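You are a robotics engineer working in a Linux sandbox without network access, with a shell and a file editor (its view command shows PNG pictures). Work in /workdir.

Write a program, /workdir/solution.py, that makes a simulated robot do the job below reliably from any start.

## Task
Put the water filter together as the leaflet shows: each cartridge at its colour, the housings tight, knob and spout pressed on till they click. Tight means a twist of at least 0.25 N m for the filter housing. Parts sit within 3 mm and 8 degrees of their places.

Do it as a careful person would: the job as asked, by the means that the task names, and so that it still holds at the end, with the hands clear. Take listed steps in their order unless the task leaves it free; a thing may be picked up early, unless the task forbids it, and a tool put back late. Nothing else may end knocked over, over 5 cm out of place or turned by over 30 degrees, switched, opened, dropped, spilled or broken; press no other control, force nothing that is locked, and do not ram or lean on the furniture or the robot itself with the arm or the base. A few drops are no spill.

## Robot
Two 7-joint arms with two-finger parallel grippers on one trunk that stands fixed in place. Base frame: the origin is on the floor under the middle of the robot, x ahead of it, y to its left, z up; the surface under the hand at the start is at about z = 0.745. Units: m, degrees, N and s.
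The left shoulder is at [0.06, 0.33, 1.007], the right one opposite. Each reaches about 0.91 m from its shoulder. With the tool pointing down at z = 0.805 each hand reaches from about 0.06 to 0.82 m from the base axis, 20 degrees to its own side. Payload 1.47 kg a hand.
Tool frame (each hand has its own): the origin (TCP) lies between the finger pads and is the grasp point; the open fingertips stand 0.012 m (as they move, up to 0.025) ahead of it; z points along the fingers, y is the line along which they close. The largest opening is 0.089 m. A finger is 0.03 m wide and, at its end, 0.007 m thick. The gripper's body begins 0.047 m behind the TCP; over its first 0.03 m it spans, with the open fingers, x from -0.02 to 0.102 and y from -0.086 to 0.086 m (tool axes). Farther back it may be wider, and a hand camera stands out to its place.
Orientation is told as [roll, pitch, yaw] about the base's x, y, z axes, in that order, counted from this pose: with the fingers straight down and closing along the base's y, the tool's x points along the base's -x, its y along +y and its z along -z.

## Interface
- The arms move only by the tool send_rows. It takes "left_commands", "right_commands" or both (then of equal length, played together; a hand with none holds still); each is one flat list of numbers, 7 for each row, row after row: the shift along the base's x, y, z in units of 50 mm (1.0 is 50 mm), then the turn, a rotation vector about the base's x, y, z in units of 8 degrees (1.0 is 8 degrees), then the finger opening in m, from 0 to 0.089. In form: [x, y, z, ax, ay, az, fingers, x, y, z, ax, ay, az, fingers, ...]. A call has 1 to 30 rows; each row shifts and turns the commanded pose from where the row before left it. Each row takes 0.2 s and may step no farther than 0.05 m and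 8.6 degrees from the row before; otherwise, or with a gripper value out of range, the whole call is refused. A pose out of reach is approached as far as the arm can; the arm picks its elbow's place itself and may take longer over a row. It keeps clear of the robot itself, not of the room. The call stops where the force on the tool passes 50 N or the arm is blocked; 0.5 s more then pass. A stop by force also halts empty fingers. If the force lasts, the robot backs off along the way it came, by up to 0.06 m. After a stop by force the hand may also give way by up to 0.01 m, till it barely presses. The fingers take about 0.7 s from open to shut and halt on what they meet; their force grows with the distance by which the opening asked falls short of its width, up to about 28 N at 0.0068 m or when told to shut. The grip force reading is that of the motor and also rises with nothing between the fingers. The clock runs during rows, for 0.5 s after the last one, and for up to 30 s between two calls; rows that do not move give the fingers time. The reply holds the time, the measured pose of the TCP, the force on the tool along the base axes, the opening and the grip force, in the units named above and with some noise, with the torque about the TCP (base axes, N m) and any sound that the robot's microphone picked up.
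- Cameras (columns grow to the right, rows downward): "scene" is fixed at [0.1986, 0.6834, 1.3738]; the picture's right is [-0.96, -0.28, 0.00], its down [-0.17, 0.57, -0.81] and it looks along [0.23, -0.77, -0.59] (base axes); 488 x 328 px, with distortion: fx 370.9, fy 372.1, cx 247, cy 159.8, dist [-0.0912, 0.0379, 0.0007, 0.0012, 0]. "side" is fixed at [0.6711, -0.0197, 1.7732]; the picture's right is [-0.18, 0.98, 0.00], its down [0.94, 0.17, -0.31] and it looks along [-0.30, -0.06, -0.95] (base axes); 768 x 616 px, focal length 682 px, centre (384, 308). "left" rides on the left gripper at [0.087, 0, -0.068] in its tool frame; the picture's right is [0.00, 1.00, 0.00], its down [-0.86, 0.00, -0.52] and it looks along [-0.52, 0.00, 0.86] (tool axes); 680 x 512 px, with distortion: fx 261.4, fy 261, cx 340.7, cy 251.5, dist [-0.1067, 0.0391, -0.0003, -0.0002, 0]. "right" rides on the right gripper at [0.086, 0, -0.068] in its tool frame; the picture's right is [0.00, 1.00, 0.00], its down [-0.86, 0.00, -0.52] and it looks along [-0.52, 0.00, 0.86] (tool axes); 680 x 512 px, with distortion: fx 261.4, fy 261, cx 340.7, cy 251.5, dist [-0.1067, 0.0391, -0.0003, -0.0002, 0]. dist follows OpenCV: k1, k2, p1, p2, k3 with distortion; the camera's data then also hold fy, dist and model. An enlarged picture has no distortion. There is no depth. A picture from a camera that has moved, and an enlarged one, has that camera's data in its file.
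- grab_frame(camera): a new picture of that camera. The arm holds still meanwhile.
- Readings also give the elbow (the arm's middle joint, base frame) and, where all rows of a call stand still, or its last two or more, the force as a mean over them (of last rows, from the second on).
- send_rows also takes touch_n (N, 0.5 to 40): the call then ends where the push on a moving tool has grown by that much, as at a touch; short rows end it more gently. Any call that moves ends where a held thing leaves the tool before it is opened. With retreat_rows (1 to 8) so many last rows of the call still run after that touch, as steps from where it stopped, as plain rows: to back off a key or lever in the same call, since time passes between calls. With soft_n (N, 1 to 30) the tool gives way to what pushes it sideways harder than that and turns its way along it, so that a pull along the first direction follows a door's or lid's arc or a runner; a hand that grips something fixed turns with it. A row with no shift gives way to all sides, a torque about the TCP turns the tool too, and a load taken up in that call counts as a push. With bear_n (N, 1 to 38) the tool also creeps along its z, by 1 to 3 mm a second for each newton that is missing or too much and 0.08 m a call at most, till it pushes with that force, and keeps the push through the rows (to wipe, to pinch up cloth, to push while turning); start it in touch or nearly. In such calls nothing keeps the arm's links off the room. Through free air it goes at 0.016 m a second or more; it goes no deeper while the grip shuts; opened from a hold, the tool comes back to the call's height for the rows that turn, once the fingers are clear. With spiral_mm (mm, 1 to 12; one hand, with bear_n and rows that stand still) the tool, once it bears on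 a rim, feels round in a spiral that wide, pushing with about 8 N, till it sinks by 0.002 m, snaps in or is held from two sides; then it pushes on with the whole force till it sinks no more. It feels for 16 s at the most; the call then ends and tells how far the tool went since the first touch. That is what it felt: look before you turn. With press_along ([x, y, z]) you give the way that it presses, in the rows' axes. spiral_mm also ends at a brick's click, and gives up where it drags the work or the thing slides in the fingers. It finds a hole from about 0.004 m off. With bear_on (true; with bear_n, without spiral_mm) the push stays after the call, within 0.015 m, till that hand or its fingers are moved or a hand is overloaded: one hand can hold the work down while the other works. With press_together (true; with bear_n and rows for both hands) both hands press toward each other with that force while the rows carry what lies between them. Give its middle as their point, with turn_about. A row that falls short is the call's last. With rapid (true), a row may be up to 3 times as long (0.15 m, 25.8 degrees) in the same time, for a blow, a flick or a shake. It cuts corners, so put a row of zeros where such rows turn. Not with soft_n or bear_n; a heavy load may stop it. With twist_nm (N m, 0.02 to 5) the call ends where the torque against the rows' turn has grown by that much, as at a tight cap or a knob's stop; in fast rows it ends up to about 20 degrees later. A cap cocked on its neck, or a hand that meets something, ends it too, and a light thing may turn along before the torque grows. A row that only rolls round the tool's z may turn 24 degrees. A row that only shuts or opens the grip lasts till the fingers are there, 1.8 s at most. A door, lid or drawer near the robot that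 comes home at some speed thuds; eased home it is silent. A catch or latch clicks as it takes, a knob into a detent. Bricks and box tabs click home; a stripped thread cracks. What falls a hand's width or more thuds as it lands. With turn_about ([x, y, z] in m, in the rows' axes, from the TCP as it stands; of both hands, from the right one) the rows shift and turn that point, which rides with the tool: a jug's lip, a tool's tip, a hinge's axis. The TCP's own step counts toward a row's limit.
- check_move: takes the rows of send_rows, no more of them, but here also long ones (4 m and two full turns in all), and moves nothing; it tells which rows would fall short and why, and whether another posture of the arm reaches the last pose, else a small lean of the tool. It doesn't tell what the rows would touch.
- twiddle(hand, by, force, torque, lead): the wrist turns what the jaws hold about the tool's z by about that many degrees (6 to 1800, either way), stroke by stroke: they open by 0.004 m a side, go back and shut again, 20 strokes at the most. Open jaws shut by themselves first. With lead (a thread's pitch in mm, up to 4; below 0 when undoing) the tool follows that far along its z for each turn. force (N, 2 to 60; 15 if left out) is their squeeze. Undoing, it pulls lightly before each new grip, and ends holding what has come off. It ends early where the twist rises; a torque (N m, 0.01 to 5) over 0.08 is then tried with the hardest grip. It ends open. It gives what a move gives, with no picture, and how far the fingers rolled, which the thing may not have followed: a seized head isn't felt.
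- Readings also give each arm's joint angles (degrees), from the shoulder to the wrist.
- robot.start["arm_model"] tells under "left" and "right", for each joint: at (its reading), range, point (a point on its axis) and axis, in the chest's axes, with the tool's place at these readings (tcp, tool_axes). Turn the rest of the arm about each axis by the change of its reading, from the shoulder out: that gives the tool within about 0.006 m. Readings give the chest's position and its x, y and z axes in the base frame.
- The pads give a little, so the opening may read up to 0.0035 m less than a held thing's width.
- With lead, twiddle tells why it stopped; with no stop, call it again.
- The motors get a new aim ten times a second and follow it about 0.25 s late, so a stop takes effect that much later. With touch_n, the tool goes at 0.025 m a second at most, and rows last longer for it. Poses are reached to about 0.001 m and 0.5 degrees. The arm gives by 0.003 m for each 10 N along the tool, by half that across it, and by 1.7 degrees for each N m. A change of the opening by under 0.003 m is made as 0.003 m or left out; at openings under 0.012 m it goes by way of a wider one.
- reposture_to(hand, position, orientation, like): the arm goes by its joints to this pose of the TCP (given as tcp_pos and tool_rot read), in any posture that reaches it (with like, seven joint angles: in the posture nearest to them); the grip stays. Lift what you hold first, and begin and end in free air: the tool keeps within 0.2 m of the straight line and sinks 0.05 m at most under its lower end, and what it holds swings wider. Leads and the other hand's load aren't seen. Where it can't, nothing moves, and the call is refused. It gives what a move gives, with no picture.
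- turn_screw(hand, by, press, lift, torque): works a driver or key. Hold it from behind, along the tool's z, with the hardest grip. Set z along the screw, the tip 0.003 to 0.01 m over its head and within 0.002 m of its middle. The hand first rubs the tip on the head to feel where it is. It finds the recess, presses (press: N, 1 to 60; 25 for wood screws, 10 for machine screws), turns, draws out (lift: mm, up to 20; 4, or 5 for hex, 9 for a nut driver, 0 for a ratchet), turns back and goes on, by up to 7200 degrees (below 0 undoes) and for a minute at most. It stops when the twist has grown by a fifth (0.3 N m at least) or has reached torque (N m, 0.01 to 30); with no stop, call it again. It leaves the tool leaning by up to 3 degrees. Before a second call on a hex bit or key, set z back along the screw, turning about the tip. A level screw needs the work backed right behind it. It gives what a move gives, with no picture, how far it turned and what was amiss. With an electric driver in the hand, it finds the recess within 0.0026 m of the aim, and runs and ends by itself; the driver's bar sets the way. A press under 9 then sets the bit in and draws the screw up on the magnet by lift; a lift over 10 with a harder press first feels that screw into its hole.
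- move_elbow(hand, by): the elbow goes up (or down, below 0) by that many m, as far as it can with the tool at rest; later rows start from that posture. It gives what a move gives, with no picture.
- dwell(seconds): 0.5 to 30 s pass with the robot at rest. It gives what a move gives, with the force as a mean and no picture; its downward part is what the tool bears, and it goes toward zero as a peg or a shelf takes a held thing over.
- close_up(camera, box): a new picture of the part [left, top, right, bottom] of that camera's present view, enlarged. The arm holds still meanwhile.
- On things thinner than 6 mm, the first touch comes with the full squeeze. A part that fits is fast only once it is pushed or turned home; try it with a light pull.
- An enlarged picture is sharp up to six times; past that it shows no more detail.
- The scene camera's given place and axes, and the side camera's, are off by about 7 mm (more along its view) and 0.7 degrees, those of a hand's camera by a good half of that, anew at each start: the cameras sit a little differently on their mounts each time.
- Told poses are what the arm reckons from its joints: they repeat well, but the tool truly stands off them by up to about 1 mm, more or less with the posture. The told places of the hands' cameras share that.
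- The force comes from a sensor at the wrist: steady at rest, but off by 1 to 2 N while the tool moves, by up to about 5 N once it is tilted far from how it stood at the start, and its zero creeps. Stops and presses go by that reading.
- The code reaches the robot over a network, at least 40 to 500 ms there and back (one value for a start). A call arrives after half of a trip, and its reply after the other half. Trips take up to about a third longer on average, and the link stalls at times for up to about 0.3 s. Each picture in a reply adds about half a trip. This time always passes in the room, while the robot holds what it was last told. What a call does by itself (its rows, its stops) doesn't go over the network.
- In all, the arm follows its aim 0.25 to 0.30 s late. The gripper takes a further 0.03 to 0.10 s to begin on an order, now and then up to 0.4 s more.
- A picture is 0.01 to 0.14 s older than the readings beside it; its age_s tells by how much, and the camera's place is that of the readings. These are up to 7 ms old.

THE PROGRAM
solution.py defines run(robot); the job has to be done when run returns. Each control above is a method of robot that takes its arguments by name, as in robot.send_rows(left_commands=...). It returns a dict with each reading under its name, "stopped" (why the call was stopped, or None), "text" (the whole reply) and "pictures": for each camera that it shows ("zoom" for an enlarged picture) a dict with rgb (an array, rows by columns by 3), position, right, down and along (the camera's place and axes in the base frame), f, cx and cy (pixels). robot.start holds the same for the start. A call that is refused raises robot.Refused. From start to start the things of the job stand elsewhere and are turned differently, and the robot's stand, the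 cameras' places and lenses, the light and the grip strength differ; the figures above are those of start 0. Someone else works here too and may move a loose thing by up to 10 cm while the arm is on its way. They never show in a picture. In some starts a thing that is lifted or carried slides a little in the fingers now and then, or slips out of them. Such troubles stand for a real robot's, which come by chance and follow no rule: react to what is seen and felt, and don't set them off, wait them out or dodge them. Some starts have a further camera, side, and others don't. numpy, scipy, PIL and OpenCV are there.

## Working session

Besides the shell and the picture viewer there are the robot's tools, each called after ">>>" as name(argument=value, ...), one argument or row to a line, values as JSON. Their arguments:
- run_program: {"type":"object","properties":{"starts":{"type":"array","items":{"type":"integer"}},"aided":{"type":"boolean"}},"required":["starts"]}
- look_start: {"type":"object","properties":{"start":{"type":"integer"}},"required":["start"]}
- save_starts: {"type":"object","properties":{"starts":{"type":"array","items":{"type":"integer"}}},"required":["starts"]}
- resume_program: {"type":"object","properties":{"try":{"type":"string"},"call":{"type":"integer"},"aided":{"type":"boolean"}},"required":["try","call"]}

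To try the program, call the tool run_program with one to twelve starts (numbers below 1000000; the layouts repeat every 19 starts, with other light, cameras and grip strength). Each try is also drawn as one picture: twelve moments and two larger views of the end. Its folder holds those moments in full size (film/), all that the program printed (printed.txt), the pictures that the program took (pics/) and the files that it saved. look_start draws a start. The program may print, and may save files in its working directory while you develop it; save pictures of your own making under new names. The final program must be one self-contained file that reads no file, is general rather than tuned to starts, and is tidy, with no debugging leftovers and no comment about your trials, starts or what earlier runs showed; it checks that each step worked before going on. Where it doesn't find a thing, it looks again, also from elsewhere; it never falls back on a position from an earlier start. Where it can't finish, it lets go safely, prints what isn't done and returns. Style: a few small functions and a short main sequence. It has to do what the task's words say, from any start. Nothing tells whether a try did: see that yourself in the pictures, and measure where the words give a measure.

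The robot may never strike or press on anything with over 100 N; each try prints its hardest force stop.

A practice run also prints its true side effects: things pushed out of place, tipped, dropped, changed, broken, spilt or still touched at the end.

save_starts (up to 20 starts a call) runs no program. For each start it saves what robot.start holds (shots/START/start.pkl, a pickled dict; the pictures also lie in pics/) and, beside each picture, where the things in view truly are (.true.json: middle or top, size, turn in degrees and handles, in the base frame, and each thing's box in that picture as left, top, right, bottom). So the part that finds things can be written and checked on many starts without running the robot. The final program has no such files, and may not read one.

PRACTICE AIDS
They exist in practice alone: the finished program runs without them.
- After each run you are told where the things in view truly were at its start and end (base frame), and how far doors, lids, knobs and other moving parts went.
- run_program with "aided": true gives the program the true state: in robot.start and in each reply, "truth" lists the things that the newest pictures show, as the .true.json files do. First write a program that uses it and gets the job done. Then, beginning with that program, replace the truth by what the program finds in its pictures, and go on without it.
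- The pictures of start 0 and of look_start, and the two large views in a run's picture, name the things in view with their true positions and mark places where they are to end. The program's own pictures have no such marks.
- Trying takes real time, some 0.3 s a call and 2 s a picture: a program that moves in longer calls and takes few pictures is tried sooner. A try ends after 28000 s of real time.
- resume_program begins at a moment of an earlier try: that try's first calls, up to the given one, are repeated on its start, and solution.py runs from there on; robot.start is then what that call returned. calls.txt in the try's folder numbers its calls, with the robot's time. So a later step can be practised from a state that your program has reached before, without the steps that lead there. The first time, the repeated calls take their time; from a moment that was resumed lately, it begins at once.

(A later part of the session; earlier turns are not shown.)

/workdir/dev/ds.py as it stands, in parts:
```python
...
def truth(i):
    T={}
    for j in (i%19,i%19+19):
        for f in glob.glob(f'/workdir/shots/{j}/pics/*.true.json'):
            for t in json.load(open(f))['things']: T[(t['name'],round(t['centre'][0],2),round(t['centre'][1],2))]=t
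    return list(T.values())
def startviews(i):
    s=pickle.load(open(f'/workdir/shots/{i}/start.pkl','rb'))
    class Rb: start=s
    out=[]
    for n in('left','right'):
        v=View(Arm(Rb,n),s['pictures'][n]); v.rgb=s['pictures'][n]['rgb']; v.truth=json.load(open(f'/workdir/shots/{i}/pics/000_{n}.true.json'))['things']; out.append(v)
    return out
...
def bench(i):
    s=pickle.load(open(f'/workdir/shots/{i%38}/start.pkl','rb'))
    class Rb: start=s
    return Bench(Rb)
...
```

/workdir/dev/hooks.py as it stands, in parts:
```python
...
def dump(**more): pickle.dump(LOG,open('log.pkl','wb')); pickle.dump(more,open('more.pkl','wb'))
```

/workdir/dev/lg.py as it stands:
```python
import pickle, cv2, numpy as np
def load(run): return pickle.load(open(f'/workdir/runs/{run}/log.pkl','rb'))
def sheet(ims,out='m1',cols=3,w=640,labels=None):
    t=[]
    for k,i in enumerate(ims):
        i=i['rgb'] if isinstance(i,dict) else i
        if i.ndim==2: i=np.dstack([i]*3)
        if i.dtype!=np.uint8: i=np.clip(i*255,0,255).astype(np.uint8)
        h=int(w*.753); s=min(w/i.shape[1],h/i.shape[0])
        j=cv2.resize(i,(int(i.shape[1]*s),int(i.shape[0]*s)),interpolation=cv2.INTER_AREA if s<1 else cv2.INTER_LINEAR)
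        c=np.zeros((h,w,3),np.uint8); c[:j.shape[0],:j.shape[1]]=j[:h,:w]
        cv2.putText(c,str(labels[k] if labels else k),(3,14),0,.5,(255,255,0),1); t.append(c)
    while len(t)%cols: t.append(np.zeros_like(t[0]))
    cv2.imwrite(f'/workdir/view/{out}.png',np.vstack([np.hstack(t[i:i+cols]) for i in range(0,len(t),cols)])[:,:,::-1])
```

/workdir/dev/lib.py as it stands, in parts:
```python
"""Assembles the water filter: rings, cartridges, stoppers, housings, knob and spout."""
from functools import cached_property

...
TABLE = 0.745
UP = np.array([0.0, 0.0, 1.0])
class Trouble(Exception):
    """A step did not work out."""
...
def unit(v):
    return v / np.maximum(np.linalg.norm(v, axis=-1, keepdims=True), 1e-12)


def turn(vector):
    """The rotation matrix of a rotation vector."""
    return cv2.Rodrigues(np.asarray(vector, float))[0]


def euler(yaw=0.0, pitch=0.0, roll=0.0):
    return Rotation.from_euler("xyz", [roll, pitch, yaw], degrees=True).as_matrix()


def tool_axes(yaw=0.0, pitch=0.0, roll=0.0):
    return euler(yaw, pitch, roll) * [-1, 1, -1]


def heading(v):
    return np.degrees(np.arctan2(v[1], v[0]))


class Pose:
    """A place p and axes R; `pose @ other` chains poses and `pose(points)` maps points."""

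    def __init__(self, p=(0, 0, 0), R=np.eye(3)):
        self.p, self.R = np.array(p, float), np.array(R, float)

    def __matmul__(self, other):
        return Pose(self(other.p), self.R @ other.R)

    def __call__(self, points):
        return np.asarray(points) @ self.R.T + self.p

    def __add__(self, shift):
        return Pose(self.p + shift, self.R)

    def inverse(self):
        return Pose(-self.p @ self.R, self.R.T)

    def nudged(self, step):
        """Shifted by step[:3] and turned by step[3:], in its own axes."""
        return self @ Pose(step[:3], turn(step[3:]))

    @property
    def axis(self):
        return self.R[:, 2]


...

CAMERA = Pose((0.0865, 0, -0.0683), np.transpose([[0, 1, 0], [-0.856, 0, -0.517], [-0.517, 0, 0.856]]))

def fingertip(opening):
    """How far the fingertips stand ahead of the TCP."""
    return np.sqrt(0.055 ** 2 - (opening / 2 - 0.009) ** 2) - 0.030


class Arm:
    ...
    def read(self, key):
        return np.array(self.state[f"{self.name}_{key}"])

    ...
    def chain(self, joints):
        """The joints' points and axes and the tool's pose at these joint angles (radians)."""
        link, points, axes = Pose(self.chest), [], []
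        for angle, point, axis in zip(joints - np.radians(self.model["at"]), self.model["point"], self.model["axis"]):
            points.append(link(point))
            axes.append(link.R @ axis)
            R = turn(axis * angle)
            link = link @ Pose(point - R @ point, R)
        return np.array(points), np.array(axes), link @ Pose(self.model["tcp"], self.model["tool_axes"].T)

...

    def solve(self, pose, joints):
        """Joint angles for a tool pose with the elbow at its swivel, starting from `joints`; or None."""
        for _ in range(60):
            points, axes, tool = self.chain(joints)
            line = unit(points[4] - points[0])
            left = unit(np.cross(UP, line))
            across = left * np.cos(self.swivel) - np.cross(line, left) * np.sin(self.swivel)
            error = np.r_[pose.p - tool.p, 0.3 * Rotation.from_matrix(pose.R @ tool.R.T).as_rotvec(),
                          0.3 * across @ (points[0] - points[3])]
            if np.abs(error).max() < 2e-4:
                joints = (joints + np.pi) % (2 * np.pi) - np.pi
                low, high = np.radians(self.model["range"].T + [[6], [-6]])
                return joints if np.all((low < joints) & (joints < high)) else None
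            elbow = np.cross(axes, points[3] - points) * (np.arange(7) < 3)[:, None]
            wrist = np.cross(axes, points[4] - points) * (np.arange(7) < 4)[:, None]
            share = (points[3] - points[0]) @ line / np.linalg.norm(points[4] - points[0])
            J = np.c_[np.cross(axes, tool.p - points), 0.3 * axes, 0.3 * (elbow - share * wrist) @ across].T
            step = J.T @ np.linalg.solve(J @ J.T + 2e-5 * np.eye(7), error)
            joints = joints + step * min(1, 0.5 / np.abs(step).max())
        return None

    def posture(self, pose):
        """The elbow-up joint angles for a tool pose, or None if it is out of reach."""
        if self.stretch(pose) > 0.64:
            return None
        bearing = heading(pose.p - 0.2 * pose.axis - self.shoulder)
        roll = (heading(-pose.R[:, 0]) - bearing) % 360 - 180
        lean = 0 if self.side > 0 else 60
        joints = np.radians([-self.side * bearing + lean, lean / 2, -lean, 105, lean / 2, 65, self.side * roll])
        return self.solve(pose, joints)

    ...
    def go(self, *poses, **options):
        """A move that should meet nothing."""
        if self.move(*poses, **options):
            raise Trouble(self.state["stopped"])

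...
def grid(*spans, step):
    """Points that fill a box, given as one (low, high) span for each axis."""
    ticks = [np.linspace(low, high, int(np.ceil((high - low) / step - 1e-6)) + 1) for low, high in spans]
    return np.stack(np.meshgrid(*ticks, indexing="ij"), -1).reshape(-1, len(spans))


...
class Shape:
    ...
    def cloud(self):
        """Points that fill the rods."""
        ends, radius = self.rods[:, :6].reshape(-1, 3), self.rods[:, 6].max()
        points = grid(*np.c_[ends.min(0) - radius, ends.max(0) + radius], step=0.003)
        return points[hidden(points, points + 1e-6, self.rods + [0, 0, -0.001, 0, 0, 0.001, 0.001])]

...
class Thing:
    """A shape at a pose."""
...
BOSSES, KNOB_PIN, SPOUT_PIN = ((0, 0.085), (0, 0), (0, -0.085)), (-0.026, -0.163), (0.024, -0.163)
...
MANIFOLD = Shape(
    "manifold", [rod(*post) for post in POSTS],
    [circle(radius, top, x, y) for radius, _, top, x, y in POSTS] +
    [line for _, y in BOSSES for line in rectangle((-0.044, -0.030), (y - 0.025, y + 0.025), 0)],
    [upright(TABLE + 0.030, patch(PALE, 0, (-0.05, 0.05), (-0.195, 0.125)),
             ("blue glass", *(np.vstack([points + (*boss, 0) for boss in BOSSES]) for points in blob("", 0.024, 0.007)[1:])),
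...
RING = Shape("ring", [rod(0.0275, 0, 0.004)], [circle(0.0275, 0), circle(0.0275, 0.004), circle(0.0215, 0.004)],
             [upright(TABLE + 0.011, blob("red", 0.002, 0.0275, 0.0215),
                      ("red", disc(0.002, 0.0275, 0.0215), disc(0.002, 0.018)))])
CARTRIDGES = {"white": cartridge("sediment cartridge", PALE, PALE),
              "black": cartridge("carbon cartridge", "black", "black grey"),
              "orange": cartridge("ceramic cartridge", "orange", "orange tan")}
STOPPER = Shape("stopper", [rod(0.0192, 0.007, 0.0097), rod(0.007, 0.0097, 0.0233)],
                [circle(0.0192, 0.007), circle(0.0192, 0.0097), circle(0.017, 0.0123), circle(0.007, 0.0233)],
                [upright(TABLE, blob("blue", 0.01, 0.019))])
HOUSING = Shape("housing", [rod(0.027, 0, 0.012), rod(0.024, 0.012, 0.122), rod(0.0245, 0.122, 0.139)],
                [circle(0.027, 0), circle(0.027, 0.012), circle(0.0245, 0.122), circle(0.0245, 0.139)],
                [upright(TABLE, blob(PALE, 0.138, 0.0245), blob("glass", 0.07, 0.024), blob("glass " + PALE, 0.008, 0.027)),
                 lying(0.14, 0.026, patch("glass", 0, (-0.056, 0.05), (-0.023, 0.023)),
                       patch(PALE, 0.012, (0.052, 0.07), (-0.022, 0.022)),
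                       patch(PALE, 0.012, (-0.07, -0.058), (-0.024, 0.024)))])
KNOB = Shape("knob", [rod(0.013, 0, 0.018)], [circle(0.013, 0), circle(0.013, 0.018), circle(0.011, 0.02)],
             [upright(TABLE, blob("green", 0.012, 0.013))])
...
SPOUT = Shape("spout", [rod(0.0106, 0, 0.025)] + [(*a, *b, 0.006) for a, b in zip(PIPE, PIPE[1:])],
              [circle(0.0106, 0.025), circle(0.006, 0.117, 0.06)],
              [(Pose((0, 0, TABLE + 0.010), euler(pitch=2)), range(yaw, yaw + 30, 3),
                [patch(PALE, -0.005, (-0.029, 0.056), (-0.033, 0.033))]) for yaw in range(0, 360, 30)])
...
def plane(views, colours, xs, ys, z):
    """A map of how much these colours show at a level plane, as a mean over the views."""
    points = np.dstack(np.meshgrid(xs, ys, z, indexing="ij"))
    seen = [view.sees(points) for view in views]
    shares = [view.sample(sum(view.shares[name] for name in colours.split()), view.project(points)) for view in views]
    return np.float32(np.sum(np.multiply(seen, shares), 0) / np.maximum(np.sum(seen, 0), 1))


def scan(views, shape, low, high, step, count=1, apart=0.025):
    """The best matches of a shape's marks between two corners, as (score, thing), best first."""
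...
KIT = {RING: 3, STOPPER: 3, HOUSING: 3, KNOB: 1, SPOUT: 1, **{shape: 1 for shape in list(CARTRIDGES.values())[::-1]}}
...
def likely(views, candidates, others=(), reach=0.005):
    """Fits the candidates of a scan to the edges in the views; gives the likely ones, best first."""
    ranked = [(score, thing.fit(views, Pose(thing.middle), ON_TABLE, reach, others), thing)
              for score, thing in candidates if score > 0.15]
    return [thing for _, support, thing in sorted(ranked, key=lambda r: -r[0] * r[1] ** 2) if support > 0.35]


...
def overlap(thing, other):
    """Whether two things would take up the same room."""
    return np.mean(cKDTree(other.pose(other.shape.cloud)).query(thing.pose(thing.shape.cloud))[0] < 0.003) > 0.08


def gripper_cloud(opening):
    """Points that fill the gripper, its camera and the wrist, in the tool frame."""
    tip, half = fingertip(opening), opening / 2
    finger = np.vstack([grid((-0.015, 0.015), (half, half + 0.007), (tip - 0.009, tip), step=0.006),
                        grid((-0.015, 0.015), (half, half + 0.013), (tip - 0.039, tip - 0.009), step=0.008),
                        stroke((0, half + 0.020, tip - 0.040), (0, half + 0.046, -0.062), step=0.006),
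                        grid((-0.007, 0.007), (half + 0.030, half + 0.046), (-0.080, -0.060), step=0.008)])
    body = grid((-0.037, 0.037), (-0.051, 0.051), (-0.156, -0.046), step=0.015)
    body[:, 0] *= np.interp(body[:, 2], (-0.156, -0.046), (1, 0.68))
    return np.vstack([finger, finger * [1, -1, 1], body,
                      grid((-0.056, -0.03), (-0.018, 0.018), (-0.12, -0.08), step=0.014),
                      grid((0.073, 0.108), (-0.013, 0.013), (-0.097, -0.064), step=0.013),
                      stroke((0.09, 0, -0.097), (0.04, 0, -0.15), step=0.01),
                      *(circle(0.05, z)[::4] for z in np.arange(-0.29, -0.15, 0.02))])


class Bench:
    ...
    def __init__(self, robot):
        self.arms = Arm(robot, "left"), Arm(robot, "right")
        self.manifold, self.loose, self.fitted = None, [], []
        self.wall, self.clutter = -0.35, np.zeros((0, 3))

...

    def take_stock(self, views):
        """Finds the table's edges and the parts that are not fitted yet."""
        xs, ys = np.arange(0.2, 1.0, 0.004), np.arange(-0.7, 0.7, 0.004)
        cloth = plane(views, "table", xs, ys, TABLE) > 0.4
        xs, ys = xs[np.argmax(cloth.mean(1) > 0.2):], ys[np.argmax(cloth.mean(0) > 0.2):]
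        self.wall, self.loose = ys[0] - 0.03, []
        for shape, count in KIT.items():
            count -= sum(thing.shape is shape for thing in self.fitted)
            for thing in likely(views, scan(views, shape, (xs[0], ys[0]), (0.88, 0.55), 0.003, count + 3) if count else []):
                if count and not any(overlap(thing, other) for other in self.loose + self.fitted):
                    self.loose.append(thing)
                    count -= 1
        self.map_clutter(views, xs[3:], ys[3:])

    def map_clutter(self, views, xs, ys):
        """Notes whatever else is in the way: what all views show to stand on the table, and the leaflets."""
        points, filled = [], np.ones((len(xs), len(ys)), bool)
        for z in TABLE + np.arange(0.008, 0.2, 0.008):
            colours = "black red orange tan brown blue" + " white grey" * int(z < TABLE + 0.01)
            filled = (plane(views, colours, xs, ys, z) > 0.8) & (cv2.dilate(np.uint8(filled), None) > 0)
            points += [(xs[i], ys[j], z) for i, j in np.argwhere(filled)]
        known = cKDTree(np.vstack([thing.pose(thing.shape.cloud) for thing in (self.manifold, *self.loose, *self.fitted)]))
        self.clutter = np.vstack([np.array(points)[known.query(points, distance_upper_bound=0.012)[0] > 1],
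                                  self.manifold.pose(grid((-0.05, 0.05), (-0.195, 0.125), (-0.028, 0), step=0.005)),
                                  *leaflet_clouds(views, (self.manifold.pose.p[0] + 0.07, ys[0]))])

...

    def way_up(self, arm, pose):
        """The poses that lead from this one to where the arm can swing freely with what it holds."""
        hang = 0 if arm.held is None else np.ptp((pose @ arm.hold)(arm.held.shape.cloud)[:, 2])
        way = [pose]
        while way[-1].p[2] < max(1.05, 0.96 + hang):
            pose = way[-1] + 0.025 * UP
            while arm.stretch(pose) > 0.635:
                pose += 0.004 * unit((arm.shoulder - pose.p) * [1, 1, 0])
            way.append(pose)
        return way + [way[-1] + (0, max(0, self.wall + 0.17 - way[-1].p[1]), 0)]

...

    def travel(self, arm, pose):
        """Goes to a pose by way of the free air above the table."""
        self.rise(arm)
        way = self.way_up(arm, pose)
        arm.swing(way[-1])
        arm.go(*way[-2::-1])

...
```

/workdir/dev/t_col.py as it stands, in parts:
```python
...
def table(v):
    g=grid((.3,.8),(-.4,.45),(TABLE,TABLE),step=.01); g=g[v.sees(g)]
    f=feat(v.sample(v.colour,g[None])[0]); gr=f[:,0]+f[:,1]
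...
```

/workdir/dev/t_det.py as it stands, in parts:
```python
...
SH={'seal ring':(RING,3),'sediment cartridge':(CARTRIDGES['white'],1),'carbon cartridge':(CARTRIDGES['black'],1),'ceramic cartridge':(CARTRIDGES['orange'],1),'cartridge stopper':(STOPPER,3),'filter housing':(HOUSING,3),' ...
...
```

```bash
cd /workdir/runs && grep -v "^\[\]" 010_start0/printed.txt | cut -c1-200 | sed -e 's/ j \[[^]]*\]//' | head -70; cat ../dev/x0.py | head -40
```

```text
 r [0.3001, -0.3596, 1.1503] [0.0, 0.0, -0.1] F [0.1, -0.2, -0.1] T [0.03, 0.01, 0.0] o 0.0888 0.0  
 l [0.3113, -0.0072, 0.7813] [0.0, -0.1, 90.1] F [0.1, 0.0, -0.2] T [0.0, 0.01, 0.0] o 0.02 0.1  
shut l [0.3112, -0.0071, 0.7813] [0.0, -0.1, 90.1] F [0.1, 0.0, -0.1] T [-0.01, 0.01, 0.0] o 0.0111 28.2  
0.0003 0 0.0111 27.8 ([0.333, -0.006, 0.798], 0, -2.0, [0.796, 0.8])
 l [0.4038, 0.0688, 0.8422] [0.0, -0.1, 90.1] F [-0.1, -0.1, 0.0] T [0.01, -0.02, -0.01] o 0.0111 28.5  
 l [0.4036, 0.0693, 0.8223] [0.0, -0.1, 90.1] F [-0.2, 0.3, 0.8] T [-0.02, 0.0, 0.0] o 0.0111 27.1 stopped in row 12 (left hand): the force on the tool changed by as mu
grip l [0.4035, 0.0691, 0.8225] [0.0, -0.1, 90.1] F [-0.8, -0.6, 0.7] T [0.04, 0.03, -0.01] o 0.0159 0.0  
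 l [0.4034, 0.0698, 0.8718] [0.0, -0.1, 90.1] F [0.1, 0.1, 0.2] T [-0.02, 0.01, 0.0] o 0.0163 0.0  
([0.425, 0.07, 0.777], 0, -1.0, [0.775, 0.779])
 l [0.3089, -0.0951, 0.781] [0.0, 0.2, 90.1] F [0.5, -0.1, 0.4] T [0.02, 0.07, 0.0] o 0.0204 0.0  
shut l [0.3081, -0.0954, 0.7812] [0.0, 0.2, 90.1] F [0.3, -0.3, 0.2] T [0.03, 0.05, 0.0] o 0.0115 12.3  
0.0003 0.009 0.0115 13.0 ([0.33, -0.095, 0.798], 0, -4.0, [0.796, 0.8])
 l [0.4033, -0.0147, 0.842] [0.0, 0.2, 90.1] F [0.0, -0.1, 0.1] T [0.0, 0.01, -0.01] o 0.0115 12.6  
 l [0.4039, -0.0155, 0.8224] [0.0, 0.2, 90.1] F [0.0, -0.2, 0.7] T [0.04, 0.02, -0.01] o 0.0115 12.7 stopped in row 12 (left hand): the force on the tool changed by as
grip l [0.4038, -0.0156, 0.8226] [0.0, 0.2, 90.1] F [-0.4, -0.5, 0.7] T [0.02, 0.03, -0.02] o 0.0155 0.0  
 l [0.4031, -0.0149, 0.872] [0.0, 0.2, 90.1] F [0.0, -0.1, -0.1] T [0.0, 0.0, -0.01] o 0.0159 0.1  
([0.425, -0.015, 0.777], 0, -2.0, [0.775, 0.779])
 l [0.3049, -0.1818, 0.7809] [-0.3, -0.2, 90.1] F [0.3, -0.3, 0.2] T [0.05, 0.03, 0.0] o 0.02 0.0  
shut l [0.305, -0.1817, 0.7812] [-0.4, 0.3, 90.1] F [0.4, 0.0, 0.6] T [-0.02, 0.0, 0.0] o 0.0115 1.4  
-0.0005 0.0105 0.0115 1.6 ([0.326, -0.182, 0.798], 0, -2.0, [0.796, 0.801])
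 l [0.4027, -0.1011, 0.8419] [-0.2, 0.0, 89.9] F [0.1, 0.0, -0.1] T [0.01, 0.02, -0.01] o 0.0115 1.0  
 l [0.4028, -0.1003, 0.8223] [-0.2, 0.0, 89.9] F [0.2, 0.0, 0.3] T [0.0, 0.02, 0.0] o 0.0115 1.4 stopped in row 13 (left hand): the force on the tool changed by as mu
grip l [0.4027, -0.1003, 0.8224] [-0.2, 0.0, 89.9] F [0.2, -0.1, 0.2] T [0.01, 0.04, 0.0] o 0.0163 0.0  
 l [0.4026, -0.0997, 0.8719] [-0.2, 0.0, 89.9] F [0.3, -0.1, 0.0] T [0.02, 0.04, -0.01] o 0.0163 0.0  
([0.425, -0.1, 0.777], 0, 0.0, [0.775, 0.779])
 l [0.4003, 0.2494, 1.0495] [0.0, 0.1, 0.2] F [0.0, 0.0, 0.1] T [0.0, -0.01, -0.01] o 0.0163 0.0  
grip r [0.3067, -0.2797, 0.775] [-0.1, -0.2, 89.7] F [0.0, -0.2, 0.4] T [0.02, -0.01, -0.01] o 0.0255 27.6  
 r [0.3066, -0.2812, 0.9646] [-0.1, -0.2, 89.7] F [0.5, 0.1, 0.2] T [0.0, 0.07, -0.01] o 0.0255 27.4  
0.0012 r [0.3996, -0.1775, 0.8061] [0.0, 0.9, 44.5] F [0.5, -0.5, 1.8] T [-0.04, 0.01, -0.01] o 0.0255 27.8 stopped in row 2 (right hand): it sank and bears again, o
0, 1.0, -0.0001], [0.0, 0.0001, 1.0]]
stops so far: 1, the hardest at 58 N
stopped in row 2 (right hand): it sank and bears again, or is held from two sides; the commanded pose is now the measured one
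grip r [0.3993, -0.1774, 0.807] [-0.1, 0.9, 44.5] F [-0.2, 0.2, 0.4] T [0.0, -0.02, 0.0] o 0.0344 0.0  
grip r [0.3979, -0.1783, 0.8445] [-0.1, 0.9, 44.5] F [-0.1, 0.0, 0.2] T [0.01, -0.01, -0.01] o 0.0 22.7  
 r [0.3997, -0.1775, 0.8202] [0.0, 0.9, 44.5] F [0.1, 0.0, 1.3] T [0.04, 0.02, -0.01] o 0.0 21.8 stopped in row 10 (right hand): the force on the tool changed by as 
0.0008 [-0.8, -0.3, 3.8] None None
0.0007 [-2.9, -1.1, 7.4] None None
0.0006 [-5.4, -0.3, 11.2] None None
0.0006 [-4.8, -2.3, 13.8] None None
0.0004 [-9.0, -1.8, 21.0] None None
0.0004 [-10.0, -3.8, 24.7] None None
-0.0004 [-13.5, -3.3, 27.7] snap None
-0.0004 [-16.8, -7.4, 33.2] None None
-0.0004 [-17.3, -6.1, 36.4] None None
-0.0005 [-19.3, -8.6, 41.0] None None
0.0001 [-4.1, -1.5, 7.5] None stopped in row 1 (right hand): the force on the tool passed its limit at 54 N (the readings are from after the stop); the commanded pose is now the measured one
 r [0.3984, -0.1791, 0.9936] [0.2, 1.5, 44.5] F [0.0, -0.1, -0.1] T [0.02, 0.01, -0.01] o 0.0 22.3  
[([0.399, -0.178, 0.785], 0, -119.0, [0.775, 0.795])]
import numpy as np, pickle
from scipy.spatial.transform import Rotation as Rot
R0=np.diag([-1.,1,-1])
def rot(yaw,pitch=0,roll=0):
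    return Rot.from_euler('xyz',[roll,pitch,yaw],degrees=True).as_matrix()@R0
class X:
    def __init__(s,robot): s.b=robot; s.r=robot.start; s.op={'left':.089,'right':.089}; s.log=[]
    def pose(s,h):
        a=s.r[h+'_tool_rot']; return np.array(s.r[h+'_tcp_pos']),rot(a[2],a[1],a[0])
    def rows(s,h,p,R=None,step=.04):
        p0,R1=s.pose(h); d=np.array(p)-p0
        rv=np.zeros(3) if R is None else Rot.from_matrix(R@R1.T).as_rotvec(degrees=True)
        n=int(max(np.linalg.norm(d)/step,np.linalg.norm(rv)/8))+1
        return [[*(d/n/.05),*(rv/n/8),s.op[h]]]*n
    def send(s,h,rows,**k):
        for i in range(0,len(rows),30):
            s.r=s.b.send_rows(**{h+'_commands':[float(x) for r in rows[i:i+30] for x in r]},**k)
        return s.r
    def go(s,h,p,R=None,step=.04,**k):
        s.send(h,s.rows(h,p,R,step)+([] if k else [[0]*6+[s.op[h]]]*2),**k); s.show(h)
    def show(s,h,t=''):
        r=s.r; print(t,h[0],r[h+'_tcp_pos'],r[h+'_tool_rot'],'F',r[h+'_wrist_force'],'T',r[h+'_wrist_torque'],'o',r[h+'_opening'],r[h+'_grip_force'],'j',[int(a) for a in r[h+'_joint angles']],(r["stopped"] or "")[:70],r.get('heard',''))
    def grip(s,h,w):
        s.op[h]=w; s.send(h,[[0]*6+[w]]); s.show(h,'grip')
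    def pic(s,cam,tag=''):
        P=s.b.grab_frame(camera=cam)['pictures'][cam]; s.keep(P,cam,tag); return P
    def keep(s,P,cam,tag):
        s.log.append(dict(P,cam=cam,tag=tag,r={k:v for k,v in s.r.items() if k not in('pictures','text')}))
    def zoom(s,h,q,half,tag=''):
        p,R=s.pose(h); c=p+R@[.087,0,-.068]; d=R.T@(np.array(q)-c)
        z=d@[-.517,0,.856]; x,y=d[1]/z,d@[-.856,0,-.517]/z
        r2=x*x+y*y; k=1-.1067*r2+.0391*r2*r2
        u,v=340.7+261.4*x*k,251.5+261*y*k; w=half/z*261
        box=[max(0,int(u-w)),max(0,int(v-w*.75)),min(680,int(u+w)),min(512,int(v+w*.75))]
        try: P=s.b.close_up(camera=h,box=box)['pictures']['zoom']; s.keep(P,h,tag); return P
        except s.b.Refused as e: print(e)
    def save(s): pickle.dump(s.log,open('log.pkl','wb'))
def tip(w): return .012+np.sqrt(.055**2-(w/2-.009)**2)-.042
def truth(x,name):
    out=[(t['centre'],t['tilt'],t['yaw'],t['foot_top_z']) for t in x.b.grab_frame(camera='side').get('truth',[]) if name in t['name']]
```

```bash
cd /workdir && python - <<'E'
s=open('src/f_bench.py').read()
old=s[s.index("    def way_up"):s.index("    def travel")]
new='''    def way_up(self, arm, pose, load=None):
        """The poses that lead from this one to where the arm can swing freely with its load."""
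        load, way = load or arm.held, [pose]
        while way[-1].p[2] < max(1.05, 0.97 + (load.shape.length if load else 0)):
            pose = way[-1] + 0.025 * UP
            while arm.stretch(pose) > REACH:
                pose += 0.004 * unit((arm.shoulder - pose.p) * [1, 1, 0])
            way.append(pose)
        return way + [way[-1] + (0, max(0, self.wall + 0.17 - way[-1].p[1]), 0)]

    def rise(self, arm):
        way = self.way_up(arm, arm.pose)
        if np.linalg.norm(way[-1].p - way[0].p) > 0.01:
            arm.go(*way[1:])

'''
s=s.replace(old,new)
old=s[s.index("    def take_stock"):s.index("    def map_clutter")]
new='''    def find_edges(self, views):
        """Finds the table's front edge and the wall beside its right edge."""
        xs, ys = np.arange(0.2, 1.0, 0.004), np.arange(-0.7, 0.7, 0.004)
        cloth = plane(views, "table", xs, ys, TABLE) > 0.4
        self.corner = np.array([xs[np.argmax(cloth.mean(1) > 0.2)], ys[np.argmax(cloth.mean(0) > 0.2)]])
        self.wall = self.corner[1] - 0.03

    def take_stock(self, views):
        """Finds the parts that are not fitted yet, and what else stands on the table."""
        self.find_edges(views)
        self.loose = []
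        for shape, count in KIT.items():
            count -= sum(thing.shape is shape for thing in self.fitted)
            for thing in likely(views, scan(views, shape, self.corner, (0.88, 0.55), 0.003, count + 3) if count else []):
                if count and not any(overlap(thing, other) for other in self.loose + self.fitted):
                    self.loose.append(thing)
                    count -= 1
        self.map_clutter(views)

'''
s=s.replace(old,new)
s=s.replace("def map_clutter(self, views, xs, ys):","def map_clutter(self, views):")
s=s.replace('''        points, filled = [], np.ones((len(xs), len(ys)), bool)
''','''        xs, ys = np.arange(self.corner[0] + 0.012, 1.0, 0.004), np.arange(self.corner[1] + 0.012, 0.7, 0.004)
        points, filled = [], np.ones((len(xs), len(ys)), bool)
''')
s=s.replace("self.wall, self.clutter = -0.35, np.zeros((0, 3))","self.corner, self.wall, self.clutter = None, -0.35, np.zeros((0, 3))")
s=s.replace("def gripper_cloud","@cache\ndef gripper_cloud")
open('src/f_bench.py','w').write(s)
s=open('src/a_base.py').read()
s=s.replace("from functools import cached_property","from functools import cache, cached_property\nfrom itertools import permutations, product")
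s=s.replace('''    @property
    def axis(self):
        return self.R[:, 2]
''','''    def back(self, distance):
        return self + -distance * self.axis

    @property
    def axis(self):
        return self.R[:, 2]
''')
s=s.replace('''def heading(v):
    return np.degrees(np.arctan2(v[1], v[0]))
''','''def heading(v):
    return np.degrees(np.arctan2(v[1], v[0]))


def angle(a, b):
    return np.degrees(np.arccos(np.clip(a @ b, -1, 1)))
''')
open('src/a_base.py','w').write(s)
s=open('src/b_arm.py').read()
s=s.replace("CAMERA = Pose","REACH = 0.636      # from shoulder to wrist, a little short of a straight arm\nCAMERA = Pose")
s=s.replace("for angle, point, axis in zip(joints","for bend, point, axis in zip(joints").replace("R = turn(axis * angle)","R = turn(axis * bend)")
s=s.replace('''        if self.stretch(pose) > 0.64:
            return None
        bearing = heading(pose.p - 0.2 * pose.axis - self.shoulder)
        roll = (heading(-pose.R[:, 0]) - bearing) % 360 - 180
        lean = 0 if self.side > 0 else 60
''','''        if self.stretch(pose) > REACH + 0.004:
            return None
        (bearing, roll), lean = self.bearings(pose), 0 if self.side > 0 else 60
''')
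s=s.replace('''    def solve(self''','''    def bearings(self, pose):
        """The heading from shoulder to wrist at a tool pose, and how far the camera is turned from it."""
        bearing = heading(pose.back(0.2).p - self.shoulder)
        return bearing, (heading(-pose.R[:, 0]) - bearing) % 360 - 180

    def solve(self''')
open('src/b_arm.py','w').write(s)
E
cat > src/g_plan.py <<'E'
# ---------------------------------------------------------------- choosing grasps

class Grip:
    """A way to hold a shape: where the fingertips lie on it, and their gap when shut on it and when open."""

    def __init__(self, point, width, opening, lean=0, spin=0, aside=0.0):
        sine, tip = np.sin(np.radians(lean)), fingertip(width)
        tips, lift = ((-0.02 * sine, aside, tip), 0.007 * abs(sine)) if abs(lean) < 45 else ((0, 0, tip - 0.008), 0)
        self.width, self.opening = width, opening
        self.hold = Pose(tips, tool_axes(spin, lean).T) @ Pose(-lift * UP - point)      # the shape's pose on the tool


LEANS, SIDEWAYS = (0, -12, 12, -24, 24), (90, -90, 75, -75, 105, -105)
GRIPS = {RING: [Grip((0, 0, 0.0003), 0.011, 0.020, aside=0.0216)],
         STOPPER: [Grip((0, 0, 0.0145), 0.014, 0.034, lean) for lean in LEANS],
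         HOUSING: [Grip((0, 0, 0.117), 0.049, 0.068, lean) for lean in LEANS] +
                  [Grip((0, 0, 0.062), 0.048, 0.064, lean) for lean in SIDEWAYS],
         KNOB: [Grip((0, 0, 0.005), 0.026, 0.044, lean) for lean in LEANS],
         SPOUT: [Grip((0.03, 0, 0.103), 0.072, 0.089, lean, spin) for lean in LEANS for spin in (90, 270)],
         **{shape: [Grip((0, 0, 0.065), 0.034, 0.054, lean) for lean in LEANS] for shape in CARTRIDGES.values()}}
PUSHES = {KNOB: [Grip((0, 0, 0.02), 0, 0, lean) for lean in LEANS[:3]],
          SPOUT: [Grip((0.03, 0, 0.16), 0, 0, 0, spin) for spin in range(0, 360, 45)]}


def standoff(thing, hold):
    """How far the tool has to draw back to be clear of a thing and have it in view."""
    return 0.06 - hold(thing.shape.cloud)[:, 2].min()


def stance(bench, arm, thing, hold, opening, obstacles, lift=0.03):
    """The cost of having a thing in this hold where it is, and the best twist about the thing's axis for that."""
    options, back = [], standoff(thing, hold)
    for spin in (0,) if thing.shape is SPOUT else range(0, 360, 10):
        pose = thing.pose @ Pose(R=euler(spin)) @ hold.inverse()
        tilt, stretch = angle(pose.axis, -UP), max(map(arm.stretch, (pose, pose.back(back), pose + lift * UP)))
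        if tilt < 62 and stretch < REACH:
            options.append((tilt / 15 + max(0, stretch - 0.58) / 0.03 + abs(arm.bearings(pose)[1]) / 120, spin, pose))
    best, hand = (np.inf, None), gripper_cloud(opening)
    for cost, spin, pose in sorted(options, key=lambda option: option[0]):
        if cost < best[0]:
            way, floor = bench.way_up(arm, pose, thing), pose(hand)[:, 2].min()
            points = np.vstack([place(hand) for place in (*way[:7:2], pose.back(back / 2), pose.back(back))] +
                               [(place @ hold)(thing.shape.cloud[::9]) for place in way[1:]
                                if np.linalg.norm((place.p - pose.p)[:2]) > 0.003])
            near = obstacles[(obstacles[:, 2] > floor - 0.001) & (np.linalg.norm(obstacles - pose.p, axis=1) < 0.35)]
            gap = min(0.025, points[:, 1].min() - bench.wall, cKDTree(near).query(points, distance_upper_bound=0.03)[0].min())
            cost += (0.025 - gap) / 0.004
            if cost < best[0] and gap > 0.001 and floor > TABLE:
                low, high = arm.posture(pose), arm.posture(way[-1])
                if low is not None and high is not None and np.abs(low - high).max() < 1.5:
                    best = cost, Pose(R=euler(spin))
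    return best


def choose(bench, thing, grips, arms, goal=None, obstacles=()):
    """The best arm, grip and tool pose in the thing's frame; one that also serves at the goal if there is any."""
    options, around = [], bench.obstacles(thing)
    for arm, grip in product(arms, grips):
        cost, twist = stance(bench, arm, thing, grip.hold, grip.opening, np.vstack([around, *obstacles]))
        if twist:
            cost += min(30, goal.stance(bench, arm, grip.hold, grip.opening, thing)[0]) if goal else 0
            options.append((cost, arm, grip, twist @ grip.hold.inverse()))
    if not options:
        raise Trouble(f"no hand can get at the {thing.shape.name}")
    return min(options, key=lambda option: option[0])[1:]


class Seat:
    """Where a shape is to be let go: at `offset` from `base`, after going down over it by `depth`."""

    def __init__(self, shape, base, offset, depth, yaw=0):
        self.shape, self.base, self.offset, self.hover = shape, base, Pose(offset, euler(yaw)), depth + 0.02

    @property
    def pose(self):
        return self.base.pose @ self.offset

    def stance(self, bench, arm, hold, opening, *apart):
        obstacles = bench.obstacles(self.base, *apart)
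        return stance(bench, arm, Thing(self.shape, self.pose), hold, opening, obstacles, self.hover)


E
cat src/*.py > dev/lib.py; cd dev; cat > t_plan.py <<'E'
from ds import *
import sys,time,t_det
from t_det import SH
def from_truth(i):
    b=bench(i); T=truth(i); U={}
    for t in T: U[(t['name'],round(t['centre'][0]/.03+.37),round(t['centre'][1]/.03+.37))]=t
    T=list(U.values()); m=[t for t in T if 'manifold' in t['name']][0]
    b.manifold=Thing(MANIFOLD,Pose((m['centre'][0],m['centre'][1]+.035,.775))); b.wall=min(b.manifold.pose.p[1]-.52,-.415)
    cl=[b.manifold.pose(grid((-0.05,0.05),(-0.195,0.125),(-0.028,0),step=0.005))]
    for t in T:
        c=np.array(t['centre'])
        if t['name'] in SH:
            sh=SH[t['name']][0]
            if sh is SPOUT: R=euler(t['yaw'],2); p=np.r_[c[:2]-.0285*R[:2,0],.755]
            elif t['tilt']>45: R=euler(t['yaw'],90); p=c-.07*R[:,2]
            else: R=np.eye(3); p=np.r_[c[:2],t['foot_top_z'][0]]
            th=Thing(sh,Pose(p,R))
            if not any(o.shape is sh and np.linalg.norm(o.middle-th.middle)<.02 for o in b.loose): b.loose.append(th)
    b.clutter=np.vstack(cl); return b
def seats(b):
    m=b.manifold
    for p in BOSSES: yield Seat(RING,m,(*p,.0232),.01)
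    for p,sh in zip(BOSSES,CARTRIDGES.values()): yield Seat(sh,m,(*p,.012),.018)
    for p in BOSSES: yield Seat(STOPPER,m,(*p,.1005),.007)
    for p in BOSSES: yield Seat(HOUSING,m,(*p,.0128),.113)
    yield Seat(KNOB,m,(*KNOB_PIN,0),.012); yield Seat(SPOUT,m,(*SPOUT_PIN,0),.016,-90)
if __name__=='__main__':
  for i in map(int,sys.argv[1:]):
    b=from_truth(i); o=f'{i}:'; t0=time.time()
    for s in seats(b):
        C=[t for t in b.loose if t.shape is s.shape]
        if not C: o+=' '+s.shape.name[:3]+'?'; continue
        t=min(C,key=lambda t:np.linalg.norm(t.middle-s.pose.p))
        try:
            a,g,G=choose(b,t,GRIPS[t.shape],b.arms,s); c=stance(b,a,t,g.hold,g.opening,b.obstacles(t))[0]; d=s.stance(b,a,g.hold,g.opening,t)[0]
            o+=f' {t.shape.name[:3]}{a.name[0].upper()}{angle((t.pose@G).axis,-UP):.0f}:{c:.0f}/{d:.0f}'
        except Trouble as e: o+=f' {t.shape.name[:3]}FAIL'
        b.loose.remove(t); t.pose=s.pose; b.fitted.append(t)
        if t.shape in PUSHES:
            try: choose(b,t,PUSHES[t.shape],b.arms)
            except Trouble: o+=' PUSHFAIL'
    print(o,f'{time.time()-t0:.0f}s',flush=True)
E
python t_plan.py 0 1 2 3 4 5 6 7 8 9 > /tmp/a.txt 2>&1 & python t_plan.py 10 11 12 13 14 15 16 17 18 > /tmp/b.txt 2>&1; wait; cat /tmp/a.txt /tmp/b.txt
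```

```text
Traceback (most recent call last):
  File "/workdir/dev/t_plan.py", line 29, in <module>
    b=from_truth(i); o=f'{i}:'; t0=time.time()
  File "/workdir/dev/t_plan.py", line 7, in from_truth
    T=list(U.values()); m=[t for t in T if 'manifold' in t['name']][0]
                          ~~~~~~~~~~~~~~~~~~~~~~~~~~~~~~~~~~~~~~~~~^^^
IndexError: list index out of range
Traceback (most recent call last):
  File "/workdir/dev/t_plan.py", line 29, in <module>
    b=from_truth(i); o=f'{i}:'; t0=time.time()
  File "/workdir/dev/t_plan.py", line 7, in from_truth
    T=list(U.values()); m=[t for t in T if 'manifold' in t['name']][0]
                          ~~~~~~~~~~~~~~~~~~~~~~~~~~~~~~~~~~~~~~~~~^^^
IndexError: list index out of range
```

```bash
cd /workdir/dev && python -c "
from ds import *
from collections import Counter
print(Counter(t['name'] for i in range(19) for t in truth(i)))
for i in range(19):
  print(i,[(t['name'][:5],t['centre'][:2]) for t in truth(i) if t['name'] not in ('filter housing','seal ring','cartridge stopper') and abs(t['size'][0]-.32)<.05 or abs(t['size'][1]-.32)<.05])
"; cat ../shots/2/pics/000_left.true.json | python -c "import json,sys; d=json.load(sys.stdin); print(d.keys())"; grep -rn "0.5[0-9]*, *-\?0.0" m1.py m2.py t_top.py | head
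```

```text
Counter({'seal ring': 57, 'cartridge stopper': 57, 'filter housing': 57, 'sediment cartridge': 19, 'carbon cartridge': 19, 'ceramic cartridge': 19, 'swan spout': 19, 'tap knob': 19, 'seal rest': 19, 'spout stand': 13, 'ribbed roller': 6, 'brown studded roller': 2, 'red studded roller': 2, 'leaflet': 2, 'end knob': 1, 'wooden dowel': 1})
0 []
1 []
2 []
3 []
4 []
5 []
6 []
7 []
8 []
9 []
10 []
11 []
12 []
13 []
14 []
15 []
16 []
17 []
18 []
dict_keys(['time_s', 'things'])
```

```bash
cd /workdir/dev && python - <<'E'
from ds import *
M={}
for i in range(19):
    V=startviews(i)+startviews(i+19); s,m=scan(V,MANIFOLD,(.3,-.3),(.75,.3),.003)[0]; M[i]=m.pose.p[:2].round(3).tolist(); print(i,round(s,2),M[i],round(heading(m.pose.R[:,0])),end=' | ')
json.dump(M,open('man.json','w'))
E
sed -i "s|m=\[t for t in T if 'manifold' in t\['name'\]\]\[0\]|m=json.load(open('man.json'))[str(i)]|; s|Pose((m\['centre'\]\[0\],m\['centre'\]\[1\]+.035,.775))|Pose((*m,.775))|" t_plan.py
python t_plan.py 0 1 2 3 4 5 6 7 8 9 > /tmp/a.txt 2>&1 & python t_plan.py 10 11 12 13 14 15 16 17 18 > /tmp/b.txt 2>&1; wait; cat /tmp/a.txt /tmp/b.txt
```

```text
0 0.53 [0.429, -0.015] 0 | 1 0.45 [0.573, 0.084] 0 | 2 0.5 [0.579, 0.087] 0 | 3 0.39 [0.576, 0.087] 0 | 4 0.5 [0.57, 0.033] 0 | 5 0.46 [0.477, -0.069] 0 | 6 0.45 [0.525, 0.036] 0 | 7 0.41 [0.57, 0.084] 0 | 8 0.49 [0.525, 0.033] 0 | 9 0.61 [0.525, 0.087] 0 | 10 0.48 [0.474, -0.018] 0 | 11 0.39 [0.57, -0.012] 0 | 12 0.49 [0.573, -0.018] 0 | 13 0.5 [0.525, 0.084] 0 | 14 0.46 [0.525, 0.084] 0 | 15 0.4 [0.576, 0.087] 0 | 16 0.49 [0.576, -0.06] 0 | 17 0.57 [0.429, -0.066] 0 | 18 0.52 [0.576, 0.084] 0 | 0: rinR0:0/0 rinR0:0/0 rinR0:0/0 sedL0:0/0 carL0:0/0 cerR0:0/0 stoR0:0/0 stoL0:0/0 stoL0:0/0 houR0:0/0 houR0:0/0 houR0:0/inf knoR12:1/3 spoR2:0/1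 17s
1: rinL0:0/0 rinR0:0/0 rinR0:0/0 sedL0:0/0 carL0:0/0 cerL0:0/0 stoL0:1/0 stoL0:1/0 stoL0:0/0 houR0:0/inf houR0:7/inf houR15:1/inf knoR12:1/3 spoR2:2/1 17s
2: rinL0:0/0 rinL0:0/0 rinR0:0/0 sedL0:1/0 carL0:0/0 cerL0:0/0 stoL12:1/1 stoL0:0/0 stoL0:0/0 houR0:0/inf houR0:0/inf houR15:2/inf knoR12:1/3 spoR24:3/4 16s
3: rinL0:0/0 rinR0:0/0 rinR0:0/0 sedL0:1/0 carL0:0/0 cerL0:0/0 stoL0:5/0 stoL12:2/1 stoL0:0/0 houR10:5/inf houR0:0/inf houR0:1/inf knoL12:1/3 spoR12:1/3 20s
4: rinL0:0/0 rinR0:0/0 rinR0:0/0 sedL0:1/0 carL12:2/1 cerL0:0/0 stoL12:1/1 stoL0:0/0 stoL0:0/1 houR12:1/2 houR0:1/inf houR20:2/inf knoR12:2/3 spoR2:1/1 22s
5: rinR0:0/0 rinR0:0/0 rinL0:0/0 sedL0:0/0 carL0:0/0 cerR0:0/0 stoR0:0/0 stoR0:0/0 stoL0:0/1 houR0:0/0 houR0:1/inf houR0:1/inf knoR12:1/3 spoR2:0/1 14s
6: rinL0:0/0 rinR0:0/0 rinR0:0/0 sedL0:0/0 carL0:0/0 cerL0:0/0 stoL0:0/0 stoL0:0/0 stoL0:0/0 houR12:1/1 houR0:0/inf houR0:0/inf knoR12:5/3 spoR2:0/1 18s
7: rinL0:0/0 rinR0:0/0 rinR0:0/0 sedL0:0/0 carL0:0/0 cerL0:0/0 stoL0:0/0 stoL0:0/0 stoL0:0/0 houL0:1/0 houR0:0/inf houR0:0/inf knoR12:1/3 spoR12:1/3 12s
8: rinL0:0/0 rinR0:0/0 rinR0:0/0 sedL0:0/0 carL0:0/0 cerL0:0/0 stoL0:0/0 stoL0:0/0 stoL0:0/0 houR0:2/inf houR0:0/inf houR0:1/inf knoR12:1/3 spoR2:1/1 12s
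9: rinL0:0/0 rinR0:0/0 rinR0:0/0 sedL0:0/0 carL0:0/0 cerL0:0/0 stoL0:3/0 stoL0:0/0 stoL0:0/0 houR0:1/inf houR0:1/inf houR0:1/inf knoL12:1/2 spoR2:1/1 19s
10: rinL0:0/0 rinL0:0/0 rinL0:0/0 sedL0:0/0 carL0:0/0 cerL0:0/0 stoR0:4/0 stoL0:0/0 stoL0:0/0 houR10:4/inf houR0:0/inf houR0:0/inf knoR12:1/3 spoR2:0/1 19s
11: rinR0:0/0 rinR0:0/0 rinR0:0/0 sedL0:0/0 carL0:0/0 cerL12:1/1 stoL0:0/0 stoR0:1/0 stoL12:1/1 houR15:2/inf houR0:0/1 houR0:0/inf knoR12:1/3 spoR2:2/1 17s
12: rinR0:0/0 rinR0:0/0 rinR0:0/0 sedL12:1/1 carL0:0/0 cerL0:0/1 stoL0:0/0 stoL0:0/0 stoL0:0/2 houR12:1/1 houR0:0/inf houR0:0/inf knoR12:1/3 spoR12:2/3 9s
13: rinL0:0/0 rinR0:0/0 rinR0:0/0 sedL0:1/0 carL0:0/0 cerL0:0/0 stoL0:0/0 stoL0:0/0 stoL0:0/0 houR0:1/inf houR0:0/inf houR0:0/inf knoL12:1/2 spoR2:2/1 14s
14: rinL0:0/0 rinR0:0/0 rinR0:0/0 sedL0:0/0 carL0:0/0 cerL0:0/0 stoL0:0/0 stoL0:0/0 stoL0:0/0 houR0:6/inf houR0:1/inf houR0:1/inf knoL12:4/2 spoR12:1/3 21s
15: rinL0:0/0 rinL0:0/0 rinR0:0/0 sedL0:0/0 carL0:0/0 cerL0:1/0 stoL0:1/0 stoL0:0/0 stoL0:0/0 houL24:2/2 houR25:2/inf houR0:1/inf knoR12:1/3 spoR2:1/1 15s
16: rinL0:0/0 rinR0:0/0 rinR0:0/0 sedL0:0/0 carL0:0/1 cerR12:1/1 stoL0:1/0 stoR0:1/0 stoR0:1/0 houR0:1/inf houR10:1/inf houR0:1/inf knoR12:1/3 spoR12:1/3 12s
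17: rinR0:0/0 rinR0:0/0 rinR0:0/0 sedL0:0/0 carL0:0/0 cerR0:0/0 stoL0:0/0 stoR0:0/0 stoL0:0/0 houR0:6/inf houR0:1/inf houR0:0/inf knoR12:1/3 spoR2:0/1 16s
18: rinL0:0/0 rinL0:0/0 rinR0:0/0 sedL12:1/1 carL0:0/0 cerL0:0/0 stoL0:1/0 stoL0:0/0 stoL12:3/1 houR24:2/2 houR0:3/inf houR0:0/inf knoL12:1/3 spoR2:2/1 12s
```

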